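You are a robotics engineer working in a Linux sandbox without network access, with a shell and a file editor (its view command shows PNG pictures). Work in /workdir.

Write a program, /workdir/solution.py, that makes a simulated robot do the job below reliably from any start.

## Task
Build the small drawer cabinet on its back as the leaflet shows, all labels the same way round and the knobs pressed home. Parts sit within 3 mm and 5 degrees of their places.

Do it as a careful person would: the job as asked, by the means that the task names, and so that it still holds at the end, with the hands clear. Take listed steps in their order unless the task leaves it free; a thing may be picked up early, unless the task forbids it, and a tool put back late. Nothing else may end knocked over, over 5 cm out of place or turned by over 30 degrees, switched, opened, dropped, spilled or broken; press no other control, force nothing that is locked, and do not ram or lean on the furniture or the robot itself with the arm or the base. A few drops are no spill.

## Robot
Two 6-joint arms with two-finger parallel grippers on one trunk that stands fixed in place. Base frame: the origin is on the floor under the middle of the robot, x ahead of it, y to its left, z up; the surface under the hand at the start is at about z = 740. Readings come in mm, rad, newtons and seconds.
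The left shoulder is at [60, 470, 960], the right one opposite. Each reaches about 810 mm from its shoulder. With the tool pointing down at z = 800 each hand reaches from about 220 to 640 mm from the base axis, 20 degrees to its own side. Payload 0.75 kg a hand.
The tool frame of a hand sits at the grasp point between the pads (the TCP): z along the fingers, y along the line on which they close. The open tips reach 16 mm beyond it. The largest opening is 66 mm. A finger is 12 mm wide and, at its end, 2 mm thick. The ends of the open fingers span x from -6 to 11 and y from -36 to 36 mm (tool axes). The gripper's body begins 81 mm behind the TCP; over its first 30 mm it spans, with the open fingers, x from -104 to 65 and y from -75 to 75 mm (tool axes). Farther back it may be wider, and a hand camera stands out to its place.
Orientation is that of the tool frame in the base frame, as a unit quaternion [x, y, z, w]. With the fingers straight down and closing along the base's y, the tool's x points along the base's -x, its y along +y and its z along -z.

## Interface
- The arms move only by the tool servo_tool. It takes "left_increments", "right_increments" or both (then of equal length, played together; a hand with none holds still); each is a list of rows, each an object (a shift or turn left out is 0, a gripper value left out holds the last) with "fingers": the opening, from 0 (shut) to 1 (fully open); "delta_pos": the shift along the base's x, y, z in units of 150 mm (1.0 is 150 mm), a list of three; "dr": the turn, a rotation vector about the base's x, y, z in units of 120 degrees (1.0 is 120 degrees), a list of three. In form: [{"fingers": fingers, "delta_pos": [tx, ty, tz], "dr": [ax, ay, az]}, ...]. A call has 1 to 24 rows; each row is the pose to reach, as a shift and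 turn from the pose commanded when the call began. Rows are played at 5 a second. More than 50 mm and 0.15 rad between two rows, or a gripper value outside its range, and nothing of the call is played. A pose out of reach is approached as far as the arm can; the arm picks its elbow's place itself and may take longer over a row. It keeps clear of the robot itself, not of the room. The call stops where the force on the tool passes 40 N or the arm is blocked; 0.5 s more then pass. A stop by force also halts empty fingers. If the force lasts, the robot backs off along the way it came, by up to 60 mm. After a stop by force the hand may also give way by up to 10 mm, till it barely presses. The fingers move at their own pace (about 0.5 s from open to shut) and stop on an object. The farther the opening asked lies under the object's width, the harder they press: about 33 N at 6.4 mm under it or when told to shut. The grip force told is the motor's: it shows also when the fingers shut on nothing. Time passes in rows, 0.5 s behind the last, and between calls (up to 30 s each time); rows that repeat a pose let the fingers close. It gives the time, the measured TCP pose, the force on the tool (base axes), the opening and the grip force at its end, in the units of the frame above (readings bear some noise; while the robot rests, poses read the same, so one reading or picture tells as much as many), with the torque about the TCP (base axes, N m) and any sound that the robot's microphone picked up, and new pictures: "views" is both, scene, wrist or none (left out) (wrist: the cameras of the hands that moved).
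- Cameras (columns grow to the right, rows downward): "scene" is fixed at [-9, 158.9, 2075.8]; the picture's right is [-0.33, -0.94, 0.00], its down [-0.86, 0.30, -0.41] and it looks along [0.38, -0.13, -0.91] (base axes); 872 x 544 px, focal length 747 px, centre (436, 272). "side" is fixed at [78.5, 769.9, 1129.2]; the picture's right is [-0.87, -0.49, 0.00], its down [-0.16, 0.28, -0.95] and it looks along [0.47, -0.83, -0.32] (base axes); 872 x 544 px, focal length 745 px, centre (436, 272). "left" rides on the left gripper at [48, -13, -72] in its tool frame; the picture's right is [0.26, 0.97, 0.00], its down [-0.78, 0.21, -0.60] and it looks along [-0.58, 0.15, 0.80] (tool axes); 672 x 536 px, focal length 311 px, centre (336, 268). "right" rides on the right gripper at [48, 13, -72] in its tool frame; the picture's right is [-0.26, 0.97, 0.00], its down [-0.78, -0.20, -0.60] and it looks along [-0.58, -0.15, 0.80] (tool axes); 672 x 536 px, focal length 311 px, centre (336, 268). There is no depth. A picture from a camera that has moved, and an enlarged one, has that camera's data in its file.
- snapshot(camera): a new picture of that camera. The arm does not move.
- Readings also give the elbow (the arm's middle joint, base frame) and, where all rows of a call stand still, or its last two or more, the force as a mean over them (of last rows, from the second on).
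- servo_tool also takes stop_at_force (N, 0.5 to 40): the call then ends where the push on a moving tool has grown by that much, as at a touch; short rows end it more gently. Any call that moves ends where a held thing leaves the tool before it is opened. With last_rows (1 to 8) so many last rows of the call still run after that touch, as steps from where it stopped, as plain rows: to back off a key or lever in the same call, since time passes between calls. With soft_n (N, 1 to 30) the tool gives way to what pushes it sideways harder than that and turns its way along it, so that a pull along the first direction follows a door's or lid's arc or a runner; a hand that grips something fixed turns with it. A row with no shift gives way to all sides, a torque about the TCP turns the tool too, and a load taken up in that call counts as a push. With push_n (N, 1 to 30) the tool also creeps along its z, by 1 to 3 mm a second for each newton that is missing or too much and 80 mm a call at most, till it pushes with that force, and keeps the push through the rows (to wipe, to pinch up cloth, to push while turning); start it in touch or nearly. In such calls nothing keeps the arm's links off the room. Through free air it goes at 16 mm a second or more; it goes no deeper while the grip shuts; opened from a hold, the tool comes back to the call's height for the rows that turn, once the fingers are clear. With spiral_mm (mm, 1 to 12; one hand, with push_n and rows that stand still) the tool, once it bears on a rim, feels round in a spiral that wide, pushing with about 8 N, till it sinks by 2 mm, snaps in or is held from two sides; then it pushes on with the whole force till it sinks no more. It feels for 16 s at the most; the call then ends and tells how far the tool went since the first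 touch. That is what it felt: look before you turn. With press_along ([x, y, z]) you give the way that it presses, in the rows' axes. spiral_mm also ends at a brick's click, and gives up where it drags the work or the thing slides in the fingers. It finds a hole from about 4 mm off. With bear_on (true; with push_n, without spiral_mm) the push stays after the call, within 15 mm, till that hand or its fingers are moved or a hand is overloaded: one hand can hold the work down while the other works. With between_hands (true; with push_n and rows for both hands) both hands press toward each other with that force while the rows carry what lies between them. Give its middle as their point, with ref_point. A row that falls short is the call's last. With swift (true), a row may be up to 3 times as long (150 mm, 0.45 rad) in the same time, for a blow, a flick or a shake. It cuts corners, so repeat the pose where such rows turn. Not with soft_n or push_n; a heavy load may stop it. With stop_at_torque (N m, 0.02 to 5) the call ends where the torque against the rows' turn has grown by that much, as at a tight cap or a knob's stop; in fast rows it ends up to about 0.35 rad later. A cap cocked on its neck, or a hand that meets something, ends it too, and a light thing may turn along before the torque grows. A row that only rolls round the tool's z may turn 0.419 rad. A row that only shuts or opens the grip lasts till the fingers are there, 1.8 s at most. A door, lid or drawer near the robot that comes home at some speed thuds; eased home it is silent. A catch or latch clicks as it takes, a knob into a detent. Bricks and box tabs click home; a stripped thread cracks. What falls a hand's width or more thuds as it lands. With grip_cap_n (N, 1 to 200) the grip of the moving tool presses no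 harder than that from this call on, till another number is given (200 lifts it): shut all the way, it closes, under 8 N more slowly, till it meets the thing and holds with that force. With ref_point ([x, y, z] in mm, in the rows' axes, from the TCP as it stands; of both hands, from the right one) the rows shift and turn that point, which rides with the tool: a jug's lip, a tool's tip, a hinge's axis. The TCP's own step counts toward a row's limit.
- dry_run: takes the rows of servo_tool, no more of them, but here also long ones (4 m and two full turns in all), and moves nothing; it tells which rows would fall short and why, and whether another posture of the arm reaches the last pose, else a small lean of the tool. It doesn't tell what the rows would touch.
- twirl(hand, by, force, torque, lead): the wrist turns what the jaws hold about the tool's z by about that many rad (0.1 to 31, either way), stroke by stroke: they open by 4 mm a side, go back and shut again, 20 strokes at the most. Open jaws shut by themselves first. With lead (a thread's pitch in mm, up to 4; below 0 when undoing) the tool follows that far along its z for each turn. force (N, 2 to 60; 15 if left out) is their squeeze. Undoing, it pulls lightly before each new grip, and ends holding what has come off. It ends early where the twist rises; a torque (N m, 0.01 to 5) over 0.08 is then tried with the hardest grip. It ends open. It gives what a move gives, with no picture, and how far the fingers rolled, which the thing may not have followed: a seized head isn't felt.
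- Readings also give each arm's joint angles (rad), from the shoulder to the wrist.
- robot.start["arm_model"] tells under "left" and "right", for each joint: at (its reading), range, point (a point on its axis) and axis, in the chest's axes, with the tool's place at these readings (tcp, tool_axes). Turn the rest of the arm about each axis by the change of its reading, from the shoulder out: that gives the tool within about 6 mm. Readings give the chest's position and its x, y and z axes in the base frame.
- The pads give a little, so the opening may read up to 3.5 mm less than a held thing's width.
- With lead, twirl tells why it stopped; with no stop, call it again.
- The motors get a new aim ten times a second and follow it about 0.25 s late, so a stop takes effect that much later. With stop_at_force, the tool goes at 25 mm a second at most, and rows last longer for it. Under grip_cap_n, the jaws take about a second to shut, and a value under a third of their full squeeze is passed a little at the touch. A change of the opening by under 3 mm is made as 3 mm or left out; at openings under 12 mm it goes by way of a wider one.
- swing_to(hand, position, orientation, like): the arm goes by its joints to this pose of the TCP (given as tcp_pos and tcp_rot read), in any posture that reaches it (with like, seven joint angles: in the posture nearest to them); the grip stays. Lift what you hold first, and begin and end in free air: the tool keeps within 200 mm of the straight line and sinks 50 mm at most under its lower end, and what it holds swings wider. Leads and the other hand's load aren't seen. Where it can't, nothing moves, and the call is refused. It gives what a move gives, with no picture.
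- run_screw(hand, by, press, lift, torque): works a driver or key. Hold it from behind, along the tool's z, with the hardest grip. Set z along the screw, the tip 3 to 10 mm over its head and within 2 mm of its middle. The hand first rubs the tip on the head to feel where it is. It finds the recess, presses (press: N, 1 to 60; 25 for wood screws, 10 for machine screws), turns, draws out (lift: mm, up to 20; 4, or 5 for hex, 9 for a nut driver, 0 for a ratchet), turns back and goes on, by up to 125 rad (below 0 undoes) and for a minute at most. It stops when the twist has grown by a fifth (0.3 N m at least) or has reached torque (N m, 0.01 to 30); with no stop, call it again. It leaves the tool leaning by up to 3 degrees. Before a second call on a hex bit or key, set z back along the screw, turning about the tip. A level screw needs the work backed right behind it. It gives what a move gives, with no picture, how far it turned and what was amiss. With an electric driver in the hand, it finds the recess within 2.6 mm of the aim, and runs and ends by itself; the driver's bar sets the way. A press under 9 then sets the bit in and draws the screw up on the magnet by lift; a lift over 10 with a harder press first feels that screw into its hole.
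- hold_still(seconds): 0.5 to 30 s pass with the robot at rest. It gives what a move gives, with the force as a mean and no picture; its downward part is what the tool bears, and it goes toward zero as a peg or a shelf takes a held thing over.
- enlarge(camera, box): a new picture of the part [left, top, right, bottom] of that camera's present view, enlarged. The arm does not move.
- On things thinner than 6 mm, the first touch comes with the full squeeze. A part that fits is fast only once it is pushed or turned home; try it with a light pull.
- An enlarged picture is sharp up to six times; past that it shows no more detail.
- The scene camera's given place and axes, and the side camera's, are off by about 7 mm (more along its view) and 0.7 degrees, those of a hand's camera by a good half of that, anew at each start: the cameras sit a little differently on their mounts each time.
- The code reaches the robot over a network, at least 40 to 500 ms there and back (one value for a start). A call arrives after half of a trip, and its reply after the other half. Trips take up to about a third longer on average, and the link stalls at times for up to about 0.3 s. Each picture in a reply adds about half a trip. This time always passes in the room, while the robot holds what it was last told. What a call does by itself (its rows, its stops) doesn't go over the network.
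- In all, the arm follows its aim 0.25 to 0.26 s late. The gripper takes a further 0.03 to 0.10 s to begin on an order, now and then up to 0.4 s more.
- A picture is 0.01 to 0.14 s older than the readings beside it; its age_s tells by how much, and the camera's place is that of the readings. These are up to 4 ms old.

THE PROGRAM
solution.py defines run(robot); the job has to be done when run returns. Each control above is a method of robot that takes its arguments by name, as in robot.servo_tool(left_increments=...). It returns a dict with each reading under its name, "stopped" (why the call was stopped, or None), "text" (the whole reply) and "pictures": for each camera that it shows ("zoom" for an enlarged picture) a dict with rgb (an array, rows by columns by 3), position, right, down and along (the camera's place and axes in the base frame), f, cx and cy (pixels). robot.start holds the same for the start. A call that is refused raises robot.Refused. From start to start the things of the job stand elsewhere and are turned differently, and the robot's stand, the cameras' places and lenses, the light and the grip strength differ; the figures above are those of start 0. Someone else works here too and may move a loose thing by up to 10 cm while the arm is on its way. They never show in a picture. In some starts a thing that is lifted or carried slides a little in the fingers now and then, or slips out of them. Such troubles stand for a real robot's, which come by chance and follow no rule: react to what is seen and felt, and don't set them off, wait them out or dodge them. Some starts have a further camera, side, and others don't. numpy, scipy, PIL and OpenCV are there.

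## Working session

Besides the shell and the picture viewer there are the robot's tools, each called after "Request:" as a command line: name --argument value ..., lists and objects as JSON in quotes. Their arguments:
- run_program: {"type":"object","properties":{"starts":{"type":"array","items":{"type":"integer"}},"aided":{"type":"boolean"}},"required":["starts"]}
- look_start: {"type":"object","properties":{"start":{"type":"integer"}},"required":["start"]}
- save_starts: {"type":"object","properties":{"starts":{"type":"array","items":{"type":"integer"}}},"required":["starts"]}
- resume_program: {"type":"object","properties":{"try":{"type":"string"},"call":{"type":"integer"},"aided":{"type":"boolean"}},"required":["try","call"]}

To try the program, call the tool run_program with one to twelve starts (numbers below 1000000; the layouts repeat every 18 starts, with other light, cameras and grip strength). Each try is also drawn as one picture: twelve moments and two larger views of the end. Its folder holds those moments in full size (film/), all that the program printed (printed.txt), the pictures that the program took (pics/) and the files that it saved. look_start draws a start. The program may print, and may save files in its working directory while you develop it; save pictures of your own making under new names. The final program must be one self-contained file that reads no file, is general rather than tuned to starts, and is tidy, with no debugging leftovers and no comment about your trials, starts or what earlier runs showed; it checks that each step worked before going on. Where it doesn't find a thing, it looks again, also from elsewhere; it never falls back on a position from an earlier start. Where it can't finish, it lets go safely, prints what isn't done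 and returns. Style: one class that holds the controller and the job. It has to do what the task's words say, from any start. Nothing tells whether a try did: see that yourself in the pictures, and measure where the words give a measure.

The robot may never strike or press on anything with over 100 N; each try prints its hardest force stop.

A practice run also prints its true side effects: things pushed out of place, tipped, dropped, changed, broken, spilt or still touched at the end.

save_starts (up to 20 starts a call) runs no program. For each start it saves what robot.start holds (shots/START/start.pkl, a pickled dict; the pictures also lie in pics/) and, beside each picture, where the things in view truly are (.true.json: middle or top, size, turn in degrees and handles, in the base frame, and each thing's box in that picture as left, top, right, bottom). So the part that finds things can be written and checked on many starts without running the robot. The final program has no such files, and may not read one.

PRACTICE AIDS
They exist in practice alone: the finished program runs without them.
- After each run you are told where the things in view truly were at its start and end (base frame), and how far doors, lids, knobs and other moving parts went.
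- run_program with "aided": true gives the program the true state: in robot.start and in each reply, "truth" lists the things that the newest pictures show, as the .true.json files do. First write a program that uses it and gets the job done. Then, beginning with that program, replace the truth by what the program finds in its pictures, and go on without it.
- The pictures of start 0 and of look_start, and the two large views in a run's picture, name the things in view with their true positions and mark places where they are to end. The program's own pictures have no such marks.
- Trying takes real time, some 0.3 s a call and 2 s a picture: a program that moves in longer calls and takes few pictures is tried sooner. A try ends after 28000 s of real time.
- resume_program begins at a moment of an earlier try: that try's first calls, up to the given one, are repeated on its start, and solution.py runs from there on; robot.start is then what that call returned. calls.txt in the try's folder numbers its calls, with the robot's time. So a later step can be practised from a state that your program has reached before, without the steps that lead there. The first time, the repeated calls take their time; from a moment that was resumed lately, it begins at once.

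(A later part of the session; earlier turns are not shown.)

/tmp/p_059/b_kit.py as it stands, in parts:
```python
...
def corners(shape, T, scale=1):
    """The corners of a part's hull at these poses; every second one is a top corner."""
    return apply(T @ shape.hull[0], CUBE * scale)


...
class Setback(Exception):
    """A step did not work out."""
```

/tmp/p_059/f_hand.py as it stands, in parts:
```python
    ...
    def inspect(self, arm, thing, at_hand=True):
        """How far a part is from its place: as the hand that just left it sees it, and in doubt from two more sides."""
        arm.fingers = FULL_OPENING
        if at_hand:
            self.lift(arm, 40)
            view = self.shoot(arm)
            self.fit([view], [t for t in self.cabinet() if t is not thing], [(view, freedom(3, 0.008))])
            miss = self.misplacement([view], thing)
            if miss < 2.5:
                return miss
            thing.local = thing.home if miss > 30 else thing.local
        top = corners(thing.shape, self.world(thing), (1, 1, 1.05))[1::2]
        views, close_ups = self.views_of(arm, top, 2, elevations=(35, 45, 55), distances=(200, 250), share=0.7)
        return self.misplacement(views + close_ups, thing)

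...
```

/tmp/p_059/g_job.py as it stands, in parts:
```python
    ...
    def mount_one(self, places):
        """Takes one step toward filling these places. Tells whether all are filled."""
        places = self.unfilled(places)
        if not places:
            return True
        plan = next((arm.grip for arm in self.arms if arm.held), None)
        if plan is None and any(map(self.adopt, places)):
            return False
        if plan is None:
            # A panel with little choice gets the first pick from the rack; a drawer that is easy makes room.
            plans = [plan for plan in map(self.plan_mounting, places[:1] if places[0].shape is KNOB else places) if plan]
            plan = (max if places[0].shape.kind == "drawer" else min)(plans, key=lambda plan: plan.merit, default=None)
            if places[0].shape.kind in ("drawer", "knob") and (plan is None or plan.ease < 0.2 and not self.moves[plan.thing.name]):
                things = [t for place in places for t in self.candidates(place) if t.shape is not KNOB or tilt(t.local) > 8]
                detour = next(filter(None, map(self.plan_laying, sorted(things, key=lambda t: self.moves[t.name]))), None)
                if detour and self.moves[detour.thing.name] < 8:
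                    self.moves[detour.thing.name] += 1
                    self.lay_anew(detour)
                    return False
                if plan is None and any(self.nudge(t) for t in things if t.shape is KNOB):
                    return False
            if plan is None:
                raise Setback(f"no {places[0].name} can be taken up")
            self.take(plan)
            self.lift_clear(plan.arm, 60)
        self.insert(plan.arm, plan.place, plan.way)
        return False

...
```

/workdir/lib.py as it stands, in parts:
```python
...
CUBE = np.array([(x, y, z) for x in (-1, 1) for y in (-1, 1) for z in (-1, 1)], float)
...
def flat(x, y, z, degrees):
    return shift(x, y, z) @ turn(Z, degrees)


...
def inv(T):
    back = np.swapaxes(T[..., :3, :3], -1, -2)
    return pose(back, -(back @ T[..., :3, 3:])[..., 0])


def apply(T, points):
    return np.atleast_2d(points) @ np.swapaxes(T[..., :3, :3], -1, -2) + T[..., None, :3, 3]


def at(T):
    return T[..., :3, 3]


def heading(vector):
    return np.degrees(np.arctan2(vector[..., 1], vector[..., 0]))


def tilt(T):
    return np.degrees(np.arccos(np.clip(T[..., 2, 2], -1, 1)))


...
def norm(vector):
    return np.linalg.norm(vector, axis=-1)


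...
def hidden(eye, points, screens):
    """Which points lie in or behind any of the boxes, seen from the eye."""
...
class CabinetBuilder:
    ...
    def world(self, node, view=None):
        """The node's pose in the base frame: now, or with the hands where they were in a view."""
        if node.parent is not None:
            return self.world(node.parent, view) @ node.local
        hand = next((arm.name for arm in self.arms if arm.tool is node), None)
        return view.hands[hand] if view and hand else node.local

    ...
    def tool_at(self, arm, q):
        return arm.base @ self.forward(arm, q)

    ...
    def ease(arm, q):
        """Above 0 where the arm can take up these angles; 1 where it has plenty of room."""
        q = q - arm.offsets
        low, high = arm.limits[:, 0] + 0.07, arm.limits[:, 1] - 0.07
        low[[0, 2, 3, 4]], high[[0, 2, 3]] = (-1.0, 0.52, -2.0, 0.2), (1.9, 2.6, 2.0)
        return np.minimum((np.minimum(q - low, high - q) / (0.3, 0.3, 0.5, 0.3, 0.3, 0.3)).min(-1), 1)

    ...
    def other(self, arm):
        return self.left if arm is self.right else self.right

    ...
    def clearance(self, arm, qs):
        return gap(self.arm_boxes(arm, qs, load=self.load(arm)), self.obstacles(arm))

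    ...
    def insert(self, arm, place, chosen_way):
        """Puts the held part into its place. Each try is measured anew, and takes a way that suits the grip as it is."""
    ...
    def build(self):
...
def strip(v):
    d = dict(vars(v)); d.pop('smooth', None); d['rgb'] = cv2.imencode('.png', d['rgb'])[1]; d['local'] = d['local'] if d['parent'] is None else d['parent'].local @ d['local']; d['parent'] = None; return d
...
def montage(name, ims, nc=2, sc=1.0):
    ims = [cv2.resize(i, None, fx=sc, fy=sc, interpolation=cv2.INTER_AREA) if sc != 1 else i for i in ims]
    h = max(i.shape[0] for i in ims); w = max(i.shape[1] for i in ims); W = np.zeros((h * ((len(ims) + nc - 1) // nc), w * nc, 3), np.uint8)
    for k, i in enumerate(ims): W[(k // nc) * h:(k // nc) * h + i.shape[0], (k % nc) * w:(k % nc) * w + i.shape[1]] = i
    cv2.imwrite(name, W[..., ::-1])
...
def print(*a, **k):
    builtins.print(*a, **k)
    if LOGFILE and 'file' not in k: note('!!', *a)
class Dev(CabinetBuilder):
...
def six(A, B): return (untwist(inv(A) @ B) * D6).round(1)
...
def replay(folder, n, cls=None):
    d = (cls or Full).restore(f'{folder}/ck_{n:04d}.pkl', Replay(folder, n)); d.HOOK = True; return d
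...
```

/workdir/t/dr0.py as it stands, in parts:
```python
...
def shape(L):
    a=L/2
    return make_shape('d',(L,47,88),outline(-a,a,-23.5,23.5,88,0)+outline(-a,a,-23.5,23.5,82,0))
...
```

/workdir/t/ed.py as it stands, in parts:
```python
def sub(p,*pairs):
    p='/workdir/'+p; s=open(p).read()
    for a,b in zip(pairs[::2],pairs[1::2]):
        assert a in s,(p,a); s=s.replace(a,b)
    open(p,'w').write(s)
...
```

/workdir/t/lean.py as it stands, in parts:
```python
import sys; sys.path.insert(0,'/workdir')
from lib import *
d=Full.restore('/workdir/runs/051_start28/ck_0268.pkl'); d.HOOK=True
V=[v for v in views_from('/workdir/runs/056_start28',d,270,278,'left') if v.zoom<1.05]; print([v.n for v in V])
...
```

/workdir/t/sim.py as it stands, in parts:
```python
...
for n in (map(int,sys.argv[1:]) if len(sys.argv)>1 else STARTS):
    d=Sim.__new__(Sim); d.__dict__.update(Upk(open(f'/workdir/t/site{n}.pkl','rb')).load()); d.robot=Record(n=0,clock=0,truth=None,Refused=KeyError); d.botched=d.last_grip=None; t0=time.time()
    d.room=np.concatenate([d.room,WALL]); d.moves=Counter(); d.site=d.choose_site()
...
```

```bash
cd /workdir && sed -n '/def fit_knob/,$p' p/e_find.py; cat > t/lk2.py <<'EOF'
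import sys; sys.path.insert(0,'/workdir')
from lib import *
class L(Full):
    def route(s,arm,goal):
        r=Dev.route(s,arm,goal)
        if r is None: print('  route None', s.robot.n, s.clearance(arm,np.array([arm.q,goal])), 'ease', s.ease(arm,arm.q))
        return r
    def look(s,arm,points,**o):
        r=Dev.look(s,arm,points,**o)
        if r is None: print('look None',s.robot.n,arm.name,points.mean(0).round(), 'other', at(s.other(arm).tool.local).round())
        return r
    def recover(s,n): raise EOFError
d=replay('/workdir/runs/'+sys.argv[1],int(sys.argv[2]),L)
try: d.build()
except EOFError: pass
EOF
python t/lk2.py 059_start21 448; python t/lk2.py 059_start35 146
```

```text
    def fit_knob(self, views, images, T):
        """Slides and swivels a knob to fit the view that shows it best. Tells its pose, and its likeness in up to three."""
        standing, centre = tilt(T) < 8, apply(T, 16 * Z)[0]
        rest, ways, fits = shift(*-centre) @ T, np.array([at(view.local) - centre for view in views]), []
        x, y, angle = grid(range(-6, 7, 3), range(-6, 7, 3), [0] if standing else range(0, 360, 30))
        for k in np.argsort(norm(ways) ** 4 / ways[:, 2] ** 3):
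            likeness = len(fits) < 3 and self.knob_likeness(views[k], images[k], centre)
            if likeness:
                guesses = fits[0][0] @ shift(x, y)[angle == 0] if fits else shift(*centre) @ flat(x, y, 0, angle)
                fits.append(self.peaks(lambda poses: likeness(poses @ rest), guesses,
                                       freedom(2, 0 if standing else 0.2, 0, 0), 1 if standing or fits else 2, count=40)[0])
        if not fits:
            return T, 0.0
        return fits[0][0] @ rest, sum(score for _, score in fits) / (len(fits) + 0.1 * (len(views) > len(fits) == 1))

    def knob_rests(self, views, centre):
        """The ways in which a knob may rest near this place, flat or propped on an edge, likeliest first."""
        tests = [test for test in (self.knob_likeness(view, self.paleness(view), centre) for view in views) if test]
        x, y, angle = grid(range(-9, 10, 3), range(-9, 10, 3), range(0, 360, 30))
        found = []
        for floor, rest in product(np.unique(self.floor(centre + CUBE * 6)) if tests else [], KNOB_RESTS):
            T, likeness = self.peaks(lambda poses: np.mean([test(poses @ rest) for test in tests], 0),
                                     flat(centre[0] + x, centre[1] + y, floor, angle), freedom(2, 0.2, 0, 0), 2, count=40)[0]
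            found.append((likeness, T @ rest, floor))
        return [(T, floor) for _, T, floor in sorted(found, key=lambda f: -f[0])]

    def examine_knob(self, T):
        """Takes close-ups of where a knob seems to lie. Adds the knob, and tells so, if its outline is there."""
        centre, best = apply(T, 18 * Z)[0], Record(match=0.6, floor=None)
        views, close_ups = self.views_of(self.right, centre + (CUBE + Z) * (22, 22, 3), 3,
                                         elevations=(50, 65, 80), distances=(170, 210, 260))
        for T, floor in self.knob_rests(views, centre)[:5]:
            knob = self.node(T, shape=KNOB, floor=floor)
            for view in close_ups:
                view.local = np.eye(4)
                self.fit([view], [knob], [(view, freedom(2.5, 0.003))], WIDE)
            self.fit(close_ups, [knob], [(knob, freedom(1, 0.12))] + [(v, freedom(1.5, 0.003)) for v in close_ups], NEAR * 2)
            best = knob if knob.match > best.match else best
            if best.match > 0.85:
                break
        if best.floor:
            x, y, _ = apply(best.local, 18 * Z)[0]
            rest = knob_resting(tilt(best.local)) if tilt(best.local) > 80 else KNOB_LYING
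            self.add_thing("knob", KNOB, flat(x, y, best.floor, heading(best.local[:3, 2])) @ rest)
        return bool(best.floor)

    def find_standing_knobs(self, views):
        """Poses of the knobs that stand in the tray's holes, or loosely in the drawers'."""
        images = [self.paleness(view) for view in views]
        homes = [place.ways[0].home for place in self.unfilled(HOLES) if not self.unfilled(CELLS)]
        holes = list(apply(self.tray.local, TRAY_HOLES - 6 * Z)) + [at(self.board.local @ home) for home in homes]
        found = [self.fit_knob(views, images, shift(*hole)) for hole in holes]
        return [T for (T, likeness), hole in zip(found, holes)
                if likeness > 0.5 and (hole[2] < TABLE + 50 or likeness > 0.7 and norm(at(T) - hole) < 2.5)]

    def find_lying_knobs(self, views):
        """Poses at which knobs seem to lie, likeliest first."""
        images = [self.paleness(view) for view in views]
        places = np.transpose(grid(np.arange(*LOOSE_AREA[:2], 4.0), np.arange(*LOOSE_AREA[2:], 4.0), 0))
        places[:, 2] = self.floor(places) + 8
        ways, votes, shown = apply(turn(Z, np.arange(0, 360, 45)), X)[:, 0], 0, 0
        for view, image in zip(views, images):
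            values = self.lookup(view, image, pose(place=places), np.vstack([3 * ways[::2], 21 * ways]))
            rise = values[:, :4].min(1) - np.sort(np.nan_to_num(values[:, 4:], nan=0), 1)[:, -3]
            votes, shown = votes + np.clip(np.nan_to_num(rise), 0, 0.6), shown + np.isfinite(rise)
        votes, found = votes / (shown + 0.7), []
        while len(found) < 8 and votes.max() > 0.15:
            place = places[votes.argmax()]
            found.append(self.fit_knob(views, images, shift(*place - 8 * Z) @ KNOB_LYING))
            votes[norm(places[:, :2] - place[:2]) < 28] = 0
        return [T for T, likeness in sorted(found, key=lambda f: -f[1]) if likeness > 0.55]
[448 t=0] take red drawer right merit 1.5 lean 15 [ 494. -296.  751.] for [-47.  54.  12.]
[450 t=1165]   refit drawer True 1.0 [ 0.2  0.  -1.3 -0.1 -0.1 -0.1]
[453 t=1172]   taken: open 46.2 moved [-0.2  0.5 -2.9  0.2  0.   0.3]
[457 t=1183]   watch: board [ 0.3  0.4 -0.3  0.  -0.   0.2] held [-0.  -0.1  1.5 -0.2  0.2  0.1] 0.92 201
[468 t=1217]   lead_in True [-1.4 -1.2 17.  -0.4  0.3 -0.2]
[472 t=1223]   misplaced 4.2 0.92 108 [ 1.   0.6 -3.3 -0.1 -1.  -0.1]
look None 472 right [382.  51. 839.] other [ 299.  401. 1012.]
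look None 472 right [382.  51. 839.] other [ 299.  401. 1012.]
[472 t=1223]   misplaced inf 0.0 0 [0. 0. 0. 0. 0. 0.]
Setback: the red drawer does not sit in its place.
[146 t=0] take plain panel left merit 2.0 lean 20 [485. 167. 747.] for [ 0. 81. 12.]
[149 t=401]   refit plain panel True 0.98 [ 0.1 -0.4 -0.5 -0.  -0.   0. ]
[152 t=408]   taken: open 5.1 moved [ 3.1 -0.6 -0.5 -0.3 -0.3  0.1]
[166 t=443]   watch: board [ 0.7 -1.2  0.6  0.  -0.  -0.3] held [ 1.4 -0.3  1.8  0.1  0.2 -0. ] 0.94 726
[183 t=512]   latch_in True [-0.4 -0.2  0.3  0.1  0.2  0.1]
[187 t=518]   misplaced 2.6 1.0 99 [ 0.  -0.5 -2.5  0.  -0.1 -0.1]
look None 187 left [430. -10. 840.] other [ 487. -101.  906.]
look None 187 left [430. -10. 840.] other [ 487. -101.  906.]
[187 t=518]   misplaced inf 0.0 0 [0. 0. 0. 0. 0. 0.]
Setback: the plain panel does not sit in its place.
```

```bash
cd /workdir && cat > t/k30.py <<'EOF'
import sys; sys.path.insert(0,'/workdir')
from lib import *
class L(Full):
    def views_of(s,*a,**k):
        s.VC=Dev.views_of(s,*a,**k); return s.VC
    def examine_knob(s,T):
        n=s.robot.n; r=Dev.examine_knob(s,T); V,C=s.VC; print(n,s.robot.n,at(T).round(),r,len(V),[ (at(v.local)-at(T)).round() for v in V])
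        if C: montage('/tmp/a.png',[c.rgb for c in C],3,0.7)
        pickle.dump(([strip(v) | dict(arm=None) for v in V],[strip(v)| dict(arm=None) for v in C],T),open('/tmp/k33.pkl','wb'))
        raise EOFError
d=replay('/workdir/runs/'+sys.argv[1],int(sys.argv[2]),L)
try: d.build()
except EOFError: pass
EOF
ls runs/059_start33/*.pkl | head -3; python t/k30.py 059_start33 $(ls runs/059_start33 | grep ck_ | head -1 | sed 's/ck_0*//;s/.pkl//')
```

```text
runs/059_start33/ck_0050.pkl
runs/059_start33/ck_0077.pkl
runs/059_start33/ck_0089.pkl
77 77 [ 309. -303.  744.] False 0 []
```

```bash
cd /workdir && cat > t/k31.py <<'EOF'
import sys; sys.path.insert(0,'/workdir')
from lib import *
class L(Full):
    def examine_knob(s,T):
        centre=apply(T,18*Z)[0]; pts=centre + (CUBE + Z) * (22, 22, 3); print(centre,pts, at(s.tray.local))
        solid=np.concatenate([s.world(t) @ t.shape.solid for t in s.things])
        print(hidden(centre+300*Z,pts,solid)); raise EOFError
d=replay('/workdir/runs/059_start33',50,L)
try: d.build()
except EOFError: pass
EOF
python t/k31.py; sed -n '/def look_round/,/def find_rack/p' p/e_find.py; grep -n "self.look(" p/*.py
```

```text
[ 291.73 -304.78  749.68] [[ 269.73 -326.78  749.68]
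 [ 269.73 -326.78  755.68]
 [ 269.73 -282.78  749.68]
 [ 269.73 -282.78  755.68]
 [ 313.73 -326.78  749.68]
 [ 313.73 -326.78  755.68]
 [ 313.73 -282.78  749.68]
 [ 313.73 -282.78  755.68]] [ 458.2  -295.81  740.07]
[False False False False  True False  True False]
    def look_round(self, arm, spots, views, extent=(90, 90, 50)):
        """Adds views of these patches of the table, each from a place not used yet."""
        self.park(self.other(arm))
        for x, y in spots:
            centre = np.array([x, y, self.floor(np.array([(x, y, 0)]))[0] + extent[2]])

            def cost(qs, cameras):
                near = sum(np.maximum(1 - norm(at(cameras) - at(view.local)) / 130, 0) for view in views)
                ways = (at(cameras) - centre) / norm(at(cameras) - centre)[:, None]
                return 0.3 * abs(qs - arm.q).sum(1) + 3 * near - 2 * ways[:, 2]
            patch = centre + np.transpose(grid((-1, 0, 1), (-1, 0, 1), 0)) * extent
            view = self.look(arm, patch, elevations=(50, 62, 75, 88), distances=(260, 310), cost=cost, share=0.65)
            views += [view] if view else []
        return views

    def find_rack(self, views):
p/e_find.py:96:                    view = self.look(arm, points, elevations=(45, 60, 75, 88), distances=(220, 270, 330),
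p/e_find.py:99:                    view = self.look(arm, points, elevations=(65, 75), distances=(330,), share=0.6)
p/e_find.py:129:            view = self.look(arm, patch, elevations=(50, 62, 75, 88), distances=(260, 310), cost=cost, share=0.65)
p/f_hand.py:163:            view = self.look(arm, points, azimuths=range(0, 360, 20), cost=cost, **options)
p/g_job.py:236:            view = self.look(arm, points, elevations=(60, 75, 88), distances=(260, 320), share=0.6,
```

```bash
cd /workdir && cat > /tmp/e4.py <<'EOF'
import sys; sys.path.insert(0,'/workdir/t')
from ed import *
sub('p/f_hand.py','''            view = self.look(arm, points, azimuths=range(0, 360, 20), cost=cost, **options)
''','''            view = (self.look(arm, points, azimuths=range(0, 360, 20), cost=cost, **options)
                    or self.look(arm, points, cost=cost, share=0.3))
''','''        top = corners(thing.shape, self.world(thing), (1, 1, 1.05))[1::2]
''','''        top = corners(thing.shape, self.world(thing))[1::2] + 6 * Z
''')
sub('p/e_find.py','centre + (CUBE + Z) * (22, 22, 3), 3,','centre + (CUBE + 2 * Z) * (22, 22, 3), 3,')
sub('p/g_job.py','''            if plan is None:
                raise Setback(f"no {places[0].name} can be taken up")
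''','''            if plan is None:
                self.botched = None
                raise Setback(f"no {places[0].name} can be taken up")
''')
EOF
python /tmp/e4.py; for s in 24 44 35 33; do echo == $s; grep -B3 -A2 "lead_in False" runs/059_start$s/log.txt | grep -v "refit\|taken:" | cut -c1-170; done
```

```text
== 24
[113 t=320]   watch: board [ 0.2  0.   0.  -0.  -0.   0.1] held [ 0.9 -1.3  1.  -0.  -0.4 -0.5] 0.75 710
[122 t=344]   lead_in False [-1.5 -4.2  6.5 -0.4 -0.4 -0.4]
[132 t=362]   watch: board [ 1.3 -0.   0.   0.  -0.  -0. ] held [ 0.6  1.2 -0.1  0.7  0.6  0.1] 0.8 708
[140 t=386]   lead_in True [-2.2 -2.9 -0.2 -0.1  0.1 -0.4]
--
[637 t=1586]   watch: board [ 0.5 -0.2 -0.1 -0.1 -0.  -0.2] held [-0.8  0.2  1.3  0.  -1.8  0. ] 0.47 273
[649 t=1608]   watch: board [ 0.1 -0.4  0.1 -0.1 -0.1 -0.1] held [-0.3  0.   0.6 -0.1 -0.9  0. ] 0.56 263
[660 t=1642]   lead_in False [ 0.9  1.4  5.5 -0.2 -0.2  0.3]
[671 t=1658]   watch: board [ 0.1  0.   0.3 -0.1  0.   0. ] held [ 0.4  0.7  0.9  1.7  1.7 -0. ] 0.69 268
[680 t=1686]   lead_in False [ 1.3  1.5  6.7 -0.1 -0.4  0.3]
[691 t=1704]   watch: board [-0.3 -0.3 -0.3 -0.   0.1  0.1] held [-0.3  0.5 -0.7 -0.2  0.3 -0. ] 0.63 264
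[700 t=1732]   lead_in False [-0.2 -0.2  5.5 -0.3  0.   0.2]
[711 t=1749]   watch: board [ 0.1  0.1 -0.   0.  -0.1  0.1] held [-0.4 -0.7  0.3 -1.2  0.8 -0. ] 0.72 255
[720 t=1776]   lead_in True [ 0.  -1.4  1.2 -0.2 -0.1 -0.1]
== 44
[164 t=401]   watch: board [ 1.4 -0.  -0.  -0.  -0.  -0.1] held [ 0.1 -1.   1.  -0.6 -0.   0.2] 0.94 1511
[172 t=420]   lead_in False [ 1.5  6.5  7.3  0.5  0.2 -0.4]
[183 t=441]   watch: board [ 1.9  0.  -0.1  0.  -0.   1. ] held [-2.7  0.4 -0.   0.1 -0.  -0.1] 0.97 1457
[191 t=462]   lead_in False [ 1.5  6.   7.   0.3  0.4 -0.1]
[203 t=486]   watch: board [-0.4 -0.  -0.   0.  -0.   1.1] held [-2.9  0.1  0.5  0.2 -0.  -0. ] 0.97 1404
[209 t=504]   lead_in False [ 3.4  4.1  6.   0.1 -0.  -0. ]
[220 t=523]   watch: board [2.2 0.  0.1 0.  0.  1.1] held [-2.1 -0.6  1.1 -0.3  0.5  0.4] 0.92 1679
[226 t=539]   lead_in False [-7.   0.3  3.9  0.4  0.7  0.1]
[237 t=556]   watch: board [ 1.8 -1.  -1.  -0.   0.  -0.1] held [ 7.2  1.  -0.5  0.9 -2.9 -0.2] 0.85 1595
[245 t=579]   lead_in True [-0.1 -0.8  0.7  0.3 -0.3  0.2]
== 35
[595 t=1512]   watch: board [ 0.2 -0.9 -0.2  0.   0.  -0.2] held [-1.5  0.9  0.9  0.2  0.4  0. ] 0.73 256
[604 t=1540]   lead_in False [ 0.5  2.4  6.5 -0.1 -0.3  0.2]
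[615 t=1558]   watch: board [ 0.   0.3  0.3 -0.   0.1  0.2] held [-0.2 -0.3  0.7  1.2 -1.6  0. ] 0.71 259
[625 t=1590]   lead_in False [ 0.4  3.3  5.7 -0.5 -0.2  0.4]
[636 t=1609]   watch: board [-0.5 -0.5 -0.2  0.1  0.1  0.1] held [ 0.5  0.4 -0.2 -1.2  1.1  0. ] 0.69 263
[647 t=1642]   lead_in True [-0.  -0.9  1.4 -0.1 -0.3 -0.1]
== 33
[559 t=1444]   watch: board [-0.4  0.1  0.5 -0.   0.1 -0.1] held [ 1.7  0.1  0.9  0.5 -0.1  0. ] 0.88 225
[569 t=1473]   lead_in False [-1.2  3.4  6.  -0.3  0.  -0.1]
[580 t=1491]   watch: board [-0.5  1.  -0.7  0.   0.2  0.1] held [ 0.1  0.  -0.1 -0.  -0.9 -0. ] 0.88 236
[590 t=1516]   lead_in True [-0.4 -0.2  1.2 -0.4  0.   0.3]
```

```bash
cd /workdir && sed -n 1,52p runs/059_start44/log.txt | cut -c1-200; grep -n "Setback" -B4 -A6 runs/059_start44/log.txt | tail -32 | cut -c1-200
```

```text
[47 t=132] calibrated 16 [True, True] [454.   7. 740.] 86.0
[47 t=132] CK cal
[77 t=209]   knob? [ 624. -129.  744.] True [ 625. -128.  744.] tilt 73.0 heading -170.0
[86 t=222]   knob? [ 298. -159.  744.] True [ 299. -159.  749.] tilt 90.0 heading -102.0
[86 t=222] loose: blu(547,-206,1.0) red(547,-293,1.0) gre(425,-293,1.0) yel(413,-153,0.0) wid(468,-405,1.0) kno(333,-393,1.0) kno(333,-343,1.0) kno(333,-292,1.0) kno(625,-128,0.3) kno(299,-159,0.0)
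[86 t=222] CK board
[86 t=222] take yellow drawer right merit 4.0 lean 20 [ 413. -153.  776.] for -
[88 t=247]   refit drawer True 0.89 [-0.7 -0.4 -0.8  0.2 -0.   0.9]
[91 t=253]   taken: open 3.1 moved [ 0.1 -1.1 -1.4  0.7 -0.   0.9]
[93 t=255] set down [ 377. -210.  752.] [0. 0. 1.]
[99 t=272] board False [454.   7. 740.] -94.0 site [368.  22. 740.] -100.0
[99 t=272] CK board
[99 t=272] take board right merit 1.2 lean 25 [454.   7. 740.] for -
[101 t=276]   refit board True 1.0 [ 0.1 -0.8 -0.3 -0.1  0.   0.1]
[105 t=282]   taken: open 10.4 moved [ 0.4 -0.4 -0.5 -0.2  0.   0.1]
[114 t=300] board False [368.  23. 740.] -102.0 site [368.  22. 740.] -100.0
[114 t=300] CK board
[114 t=300] board True [368.  23. 740.] -102.0 site [368.  22. 740.] -100.0
[114 t=300] CK 0 done
[114 t=300] take side left merit 1.7 lean 15 [468. 350. 748.] for [96.  0.  4.]
[116 t=304]   refit side True 0.94 [-0.3 -0.2 -0.3  0.2  0.1  0. ]
[120 t=311]   taken: open 8.3 moved [-0.1 -0.1 -0.5  0.2  0.1 -0.2]
[133 t=336]   watch: board [ 1.1 -0.   0.9 -0.   0.  -0. ] held [-3.2  1.  -4.7  0.5  2.1  0.1] 0.83 802
[141 t=356]   lead_in True [-1.3 -1.8  0.1 -0.  -0.2 -0.2]
[145 t=362]   misplaced 1.2 0.96 144 [ 0.8 -0.  -0.5  0.1  0.1  0.1]
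[145 t=362] CK 1 done
[145 t=362] take side left merit 2.0 lean 0 [469. 206. 747.] for [-96.   0.   4.]
[148 t=369]   refit side True 0.88 [-0.1 -0.1  1.1 -0.1  0.1 -0.1]
[152 t=376]   taken: open 8.3 moved [-0.3  0.3  0.7  0.2  0.1  0.1]
[164 t=401]   watch: board [ 1.4 -0.  -0.  -0.  -0.  -0.1] held [ 0.1 -1.   1.  -0.6 -0.   0.2] 0.94 1511
[172 t=420]   lead_in False [ 1.5  6.5  7.3  0.5  0.2 -0.4]
[183 t=441]   watch: board [ 1.9  0.  -0.1  0.  -0.   1. ] held [-2.7  0.4 -0.   0.1 -0.  -0.1] 0.97 1457
[191 t=462]   lead_in False [ 1.5  6.   7.   0.3  0.4 -0.1]
[203 t=486]   watch: board [-0.4 -0.  -0.   0.  -0.   1.1] held [-2.9  0.1  0.5  0.2 -0.  -0. ] 0.97 1404
[209 t=504]   lead_in False [ 3.4  4.1  6.   0.1 -0.  -0. ]
[220 t=523]   watch: board [2.2 0.  0.1 0.  0.  1.1] held [-2.1 -0.6  1.1 -0.3  0.5  0.4] 0.92 1679
[226 t=539]   lead_in False [-7.   0.3  3.9  0.4  0.7  0.1]
[237 t=556]   watch: board [ 1.8 -1.  -1.  -0.   0.  -0.1] held [ 7.2  1.  -0.5  0.9 -2.9 -0.2] 0.85 1595
[245 t=579]   lead_in True [-0.1 -0.8  0.7  0.3 -0.3  0.2]
[249 t=584]   misplaced 1.4 0.91 315 [ 0.3 -0.7  0.2 -0.   0.4 -0.1]
[249 t=584] CK 2 done
[249 t=584] take plain panel left merit 2.0 lean 20 [469. 170. 747.] for [ 0. 81. 12.]
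[252 t=593]   refit plain panel True 0.99 [-0.9 -0.2  0.2 -0.1 -0.  -0. ]
[256 t=600]   taken: open 5.2 moved [ 0.6  0.3  0.5 -0.3 -0.3  0.2]
[257] STOPPED stopped in row 9 (left hand): the held thing left the tool; the commanded pose is now the measured one
!! Setback: the left arm was stopped: stopped in row 9 (left hand): the held thing left the tool; the commanded pose is now the measured one.
[257 t=603] CK RECOVER
[273 t=625]   find_panel 0.97 [464. 170. 748.] 0.0
[273 t=625] CK 2 done
[273 t=625] take plain panel left merit 2.0 lean 20 [464. 170. 748.] for [ 0. 81. 12.]
[275 t=630]   refit plain panel True 0.98 [-0.4  0.3 -0.4 -0.1 -0.  -0.1]
[278 t=636]   taken: open 5.2 moved [ 0.4 -0.5 -0.2 -0.2 -0.1 -0.2]
42-[249 t=584] take plain panel left merit 2.0 lean 20 [469. 170. 747.] for [ 0. 81. 12.]
43-[252 t=593]   refit plain panel True 0.99 [-0.9 -0.2  0.2 -0.1 -0.  -0. ]
44-[256 t=600]   taken: open 5.2 moved [ 0.6  0.3  0.5 -0.3 -0.3  0.2]
45-[257] STOPPED stopped in row 9 (left hand): the held thing left the tool; the commanded pose is now the measured one
46:!! Setback: the left arm was stopped: stopped in row 9 (left hand): the held thing left the tool; the commanded pose is now the measured one.
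47-[257 t=603] CK RECOVER
48-[273 t=625]   find_panel 0.97 [464. 170. 748.] 0.0
49-[273 t=625] CK 2 done
50-[273 t=625] take plain panel left merit 2.0 lean 20 [464. 170. 748.] for [ 0. 81. 12.]
51-[275 t=630]   refit plain panel True 0.98 [-0.4  0.3 -0.4 -0.1 -0.  -0.1]
52-[278 t=636]   taken: open 5.2 moved [ 0.4 -0.5 -0.2 -0.2 -0.1 -0.2]
--
115-[557 t=1347]   refit drawer True 1.0 [ 0.7 -1.4 -1.4  0.   0.   0.2]
116-[560 t=1354]   taken: open 46.5 moved [ 0.  -0.8 -2.6 -0.   0.3  0.2]
117-[562 t=1356] set down [ 437. -315.  752.] [0. 0. 1.]
118-[563] STOPPED stopped in row 7 (right hand): the held thing left the tool; the commanded pose is now the measured one
119:!! Setback: the right arm was stopped: stopped in row 7 (right hand): the held thing left the tool; the commanded pose is now the measured one.
120-[563 t=1358] CK RECOVER
121-[597 t=1415]   knob? [ 624. -129.  744.] True [ 625. -129.  744.] tilt 73.0 heading -170.0
122-[606 t=1430]   knob? [ 299. -160.  744.] True [ 300. -160.  749.] tilt 89.0 heading -102.0
123-[606 t=1430] loose: red(536,-297,1.0) kno(331,-393,1.0) kno(333,-343,1.0) kno(333,-293,1.0) kno(625,-129,0.3) kno(300,-160,0.0)
124-[606 t=1430] CK 11 done
125-[606 t=1430] take red drawer right merit 0.8 lean 14 [ 536. -297.  751.] for [-47.  54.  12.]
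```

```bash
cd /workdir && cat > t/led.py <<'EOF'
import sys; sys.path.insert(0,'/workdir')
from lib import *
class L(Full):
    def say(s,*a): pass
    def lead_in(s,arm,place,way,board):
        s.H=(arm,way,board); s.rows=[]
        r=Dev.lead_in(s,arm,place,way,board); s.H=None
        print(arm.held.name,arm.name,'OK' if r else 'FAIL','lean',(180-tilt(arm.tool.local)).round(),'grip',at(inv(arm.held.local)).round(), 'home',at(way.home).round(),'corner',way.corner, 'at',at(board@way.home).round())
        print('\n'.join(s.rows)); s.count+=1
        if s.count>=s.want: raise EOFError
        return r
    def read(s,reply):
        Dev.read(s,reply)
        if getattr(s,'H',None):
            arm,way,board=s.H; home=board@way.home
            def c(T): return np.r_[(apply(inv(home)@T,way.corner)[0]-way.corner).round(1), six(home,T)[3:]]
            T=reply.get('truth') or []; tr=''
            b=next((t for t in T if 'board' in t['name']),None); w=s.world(arm.held); mid=apply(w,arm.held.shape.size*Z/2)[0]
            if b:
                t=min(T,key=lambda t:norm(np.array(t['centre'])-mid)); B=flat(*b['centre'][:2],740,b['yaw']+180*(np.cos(np.radians(b['yaw']-heading(board[:3,0])))<0))
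                tr=f"err {(apply(inv(B@way.home),np.array(t['centre']))[0]-apply(inv(home),mid)[0]).round(1)} tilt {t['tilt']} board {b['centre'][:2]} {b['yaw']}"
            s.rows.append(f"  {s.robot.n} aim {c(s.tool_at(arm,arm.aim)@arm.held.local)} is {c(w)} {tr}")
        return reply
f,n,want=sys.argv[1],int(sys.argv[2]),int(sys.argv[3])
folder='/workdir/runs/'+f
ck=max(int(os.path.basename(c)[3:7]) for c in glob.glob(folder+'/ck_0???.pkl') if int(os.path.basename(c)[3:7])<n)
d=replay(folder,ck,L); d.count=0; d.want=want
try: d.build()
except EOFError: pass
EOF
python t/led.py 059_start44 172 5
```

```text
side left FAIL lean 1.0 grip [-2.  0. 84.] home [-96.   0.   4.] corner [89.   4.5  0. ] at [387. 114. 745.]
  166 aim [ -5.   -4.   14.  -14.    4.   -0.5] is [ -4.6  -6.4  13.4 -14.4   4.   -0.3] err [0.3 0.6 0. ] tilt 15 board [365.0, 20.0] -102.0
  167 aim [ -5.   -4.   14.  -14.    4.   -0.5] is [ -5.8  -2.5  14.8 -13.7   4.1  -0.6] err [ 0.7  0.7 -0.5] tilt 14 board [365.0, 20.0] -102.0
  168 aim [ -5.   -4.   14.  -14.    4.   -0.5] is [ -5.4  -3.3  12.5 -13.8   4.1  -0.6] err [ 0.4  0.4 -0.2] tilt 14 board [365.0, 20.0] -102.0
  169 aim [ -5.   -4.    4.  -14.    4.   -0.5] is [ -4.9  -3.9   5.7 -13.8   4.1  -0.5] err [ 1.1  0.4 -0.4] tilt 14 board [365.0, 20.0] -102.0
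  170 aim [  7.4   8.4   2.7 -13.    3.1  -0.1] is [  2.6   4.1   5.1 -13.3   3.5  -0. ] err [-3.2 -1.4 -0.1] tilt 14 board [362.0, 19.0] -101.0
  171 aim [5.7 6.2 0.5 0.6 3.3 0.3] is [1.3 4.  3.1 0.6 4.  0.2] err [-3.  -1.  -0.2] tilt 2 board [362.0, 19.0] -101.0
  172 aim [ 2.6  1.  -1.5 -0.  -0.3 -0.1] is [ 1.5  5.9  7.   0.5  0.2 -0.4] err [-3.4 -1.6  0.7] tilt 0 board [362.0, 19.0] -101.0
side left FAIL lean 1.0 grip [ 1. -0. 84.] home [-96.   0.   4.] corner [89.   4.5  0. ] at [385. 113. 745.]
  185 aim [ -5.   -4.   14.  -14.    4.   -0.5] is [ -4.   -4.7  14.5 -14.1   3.9  -0.7] err [1.1 0.2 0.1] tilt 14 board [362.0, 19.0] -101.0
  186 aim [ -5.   -4.   14.  -14.    4.   -0.5] is [ -4.5  -2.7  13.7 -13.9   3.7  -0.3] err [0.3 0.6 0. ] tilt 14 board [362.0, 19.0] -101.0
  187 aim [ -5.   -4.   14.  -14.    4.   -0.5] is [ -4.4  -3.6  13.6 -14.1   3.9  -0.4] err [0.3 0.3 0. ] tilt 14 board [362.0, 19.0] -101.0
  188 aim [ -5.   -4.    4.  -14.    4.   -0.5] is [ -5.   -5.3   6.1 -14.3   4.   -0.6] err [1.  0.5 0.4] tilt 15 board [362.0, 19.0] -101.0
  189 aim [  7.6   8.2   2.8 -13.1   3.1  -0.1] is [  1.6   1.7   3.2 -13.5   3.3   0.2] err [-3.2  0.3 -0. ] tilt 14 board [359.0, 19.0] -100.0
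  190 aim [5.8 6.1 0.5 0.6 3.3 0.3] is [2.2 3.  2.5 0.4 3.6 0.5] err [-3.1 -0.4  0. ] tilt 1 board [359.0, 19.0] -100.0
  191 aim [ 2.7  1.  -1.5 -0.  -0.3 -0.1] is [ 1.5  5.8  6.4  0.3  0.4 -0.1] err [-3.1 -0.8  1. ] tilt 0 board [359.0, 19.0] -100.0
side left FAIL lean 1.0 grip [ 4. -0. 83.] home [-96.   0.   4.] corner [89.   4.5  0. ] at [383. 114. 745.]
  205 aim [ -5.   -4.   14.  -14.    4.   -0.5] is [ -5.2  -4.7  13.1 -14.1   3.8  -0.5] err [ 1.  -0.5 -0.4] tilt 15 board [359.0, 19.0] -100.0
  206 aim [ -5.   -4.    4.  -14.    4.   -0.5] is [ -5.8  -3.4   6.4 -13.9   4.1  -0.3] err [ 1.2 -0.5 -0.2] tilt 14 board [359.0, 19.0] -100.0
  207 aim [  7.6   7.9   2.8 -13.1   3.1  -0.1] is [ -0.3   1.5   4.1 -13.5   3.6  -0.5] err [ 0.5 -1.3 -0.3] tilt 14 board [358.0, 19.0] -100.0
  208 aim [5.9 5.9 0.4 0.6 3.3 0.3] is [3.  4.6 3.3 0.4 3.5 0.1] err [-6.  -2.5  0.4] tilt 2 board [355.0, 18.0] -98.0
  209 aim [ 2.7  1.  -1.5 -0.  -0.3 -0.1] is [ 3.4  4.   6.   0.1 -0.  -0. ] err [-3.7 -2.7  1. ] tilt 1 board [356.0, 18.0] -99.0
side left FAIL lean 1.0 grip [ 5.  0. 82.] home [-96.   0.   4.] corner [-89.    4.5   0. ] at [381. 110. 745.]
  222 aim [  5.   -4.   14.  -14.   -4.    0.5] is [  5.   -4.6  13.9 -14.3  -4.1   0.3] err [-0.1  2.1  0.5] tilt 15 board [356.0, 18.0] -99.0
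  223 aim [  5.   -4.    4.  -14.   -4.    0.5] is [  5.1  -2.9   3.7 -13.8  -3.8   0.6] err [-0.7  2.3  0. ] tilt 14 board [356.0, 18.0] -99.0
  224 aim [ -0.9   3.2   3.2 -13.7  -3.7   0. ] is [  1.7   1.5   3.2 -13.9  -4.2   0.2] err [ 3.  -1.6 -0.1] tilt 15 board [359.0, 14.0] -99.0
  225 aim [-2.4  0.7  0.8  0.1 -3.6 -0.2] is [-2.4  2.5 -0.3 -0.1 -3.4 -0.5] err [ 5.  -1.9 -0. ] tilt 3 board [359.0, 14.0] -100.0
  226 aim [-1.9 -2.3 -1.4 -0.2  0.1  0.1] is [-7.   0.2  5.1  0.4  0.7  0.1] err [ 6.2 -0.9  0.1] tilt 3 board [359.0, 14.0] -100.0
side left OK lean 2.0 grip [ 2.  0. 83.] home [-96.   0.   4.] corner [-89.   -4.5   0. ] at [380. 111. 744.]
  239 aim [ 5.   4.  14.  14.  -4.  -0.5] is [ 4.5  4.6 14.9 14.1 -3.7 -0.7] err [-0.7 -0.8 -0.1] tilt 14 board [358.0, 15.0] -99.0
  240 aim [ 5.   4.   4.  14.  -4.  -0.5] is [ 4.1  4.3  6.3 14.  -3.8 -0.7] err [-1.  -1.7 -0.7] tilt 14 board [358.0, 15.0] -99.0
  241 aim [-4.9 -7.6  2.6 13.4 -3.5 -0.1] is [ 0.5  1.5  4.7 13.8 -3.8 -1.2] err [-0.1 -0.6  0.1] tilt 14 board [359.0, 15.0] -99.0
  242 aim [-5.8 -6.9  0.7 -0.6 -3.4  0.3] is [-2.4 -1.2  1.4 -0.3 -3.6 -0.5] err [3.2 1.3 0.1] tilt 3 board [361.0, 17.0] -100.0
  243 aim [-5.8 -6.9  0.7 -0.6 -3.4  0.3] is [-2.5 -1.2  1.4 -0.4 -3.6 -0.5] err [3.3 1.1 0.1] tilt 3 board [361.0, 17.0] -100.0
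  244 aim [-1.7 -2.1 -1.4 -0.1  0.1  0.1] is [-3.9 -0.7  2.   0.1  0.5 -0.4] err [ 4.   1.5 -0.2] tilt 0 board [362.0, 17.0] -100.0
  245 aim [ 2.6 -0.4 -3.5  0.  -0.5  0.2] is [-0.1 -1.2  0.3  0.3 -0.3  0.2] err [ 0.2  1.4 -0.7] tilt 0 board [360.0, 17.0] -99.0
```

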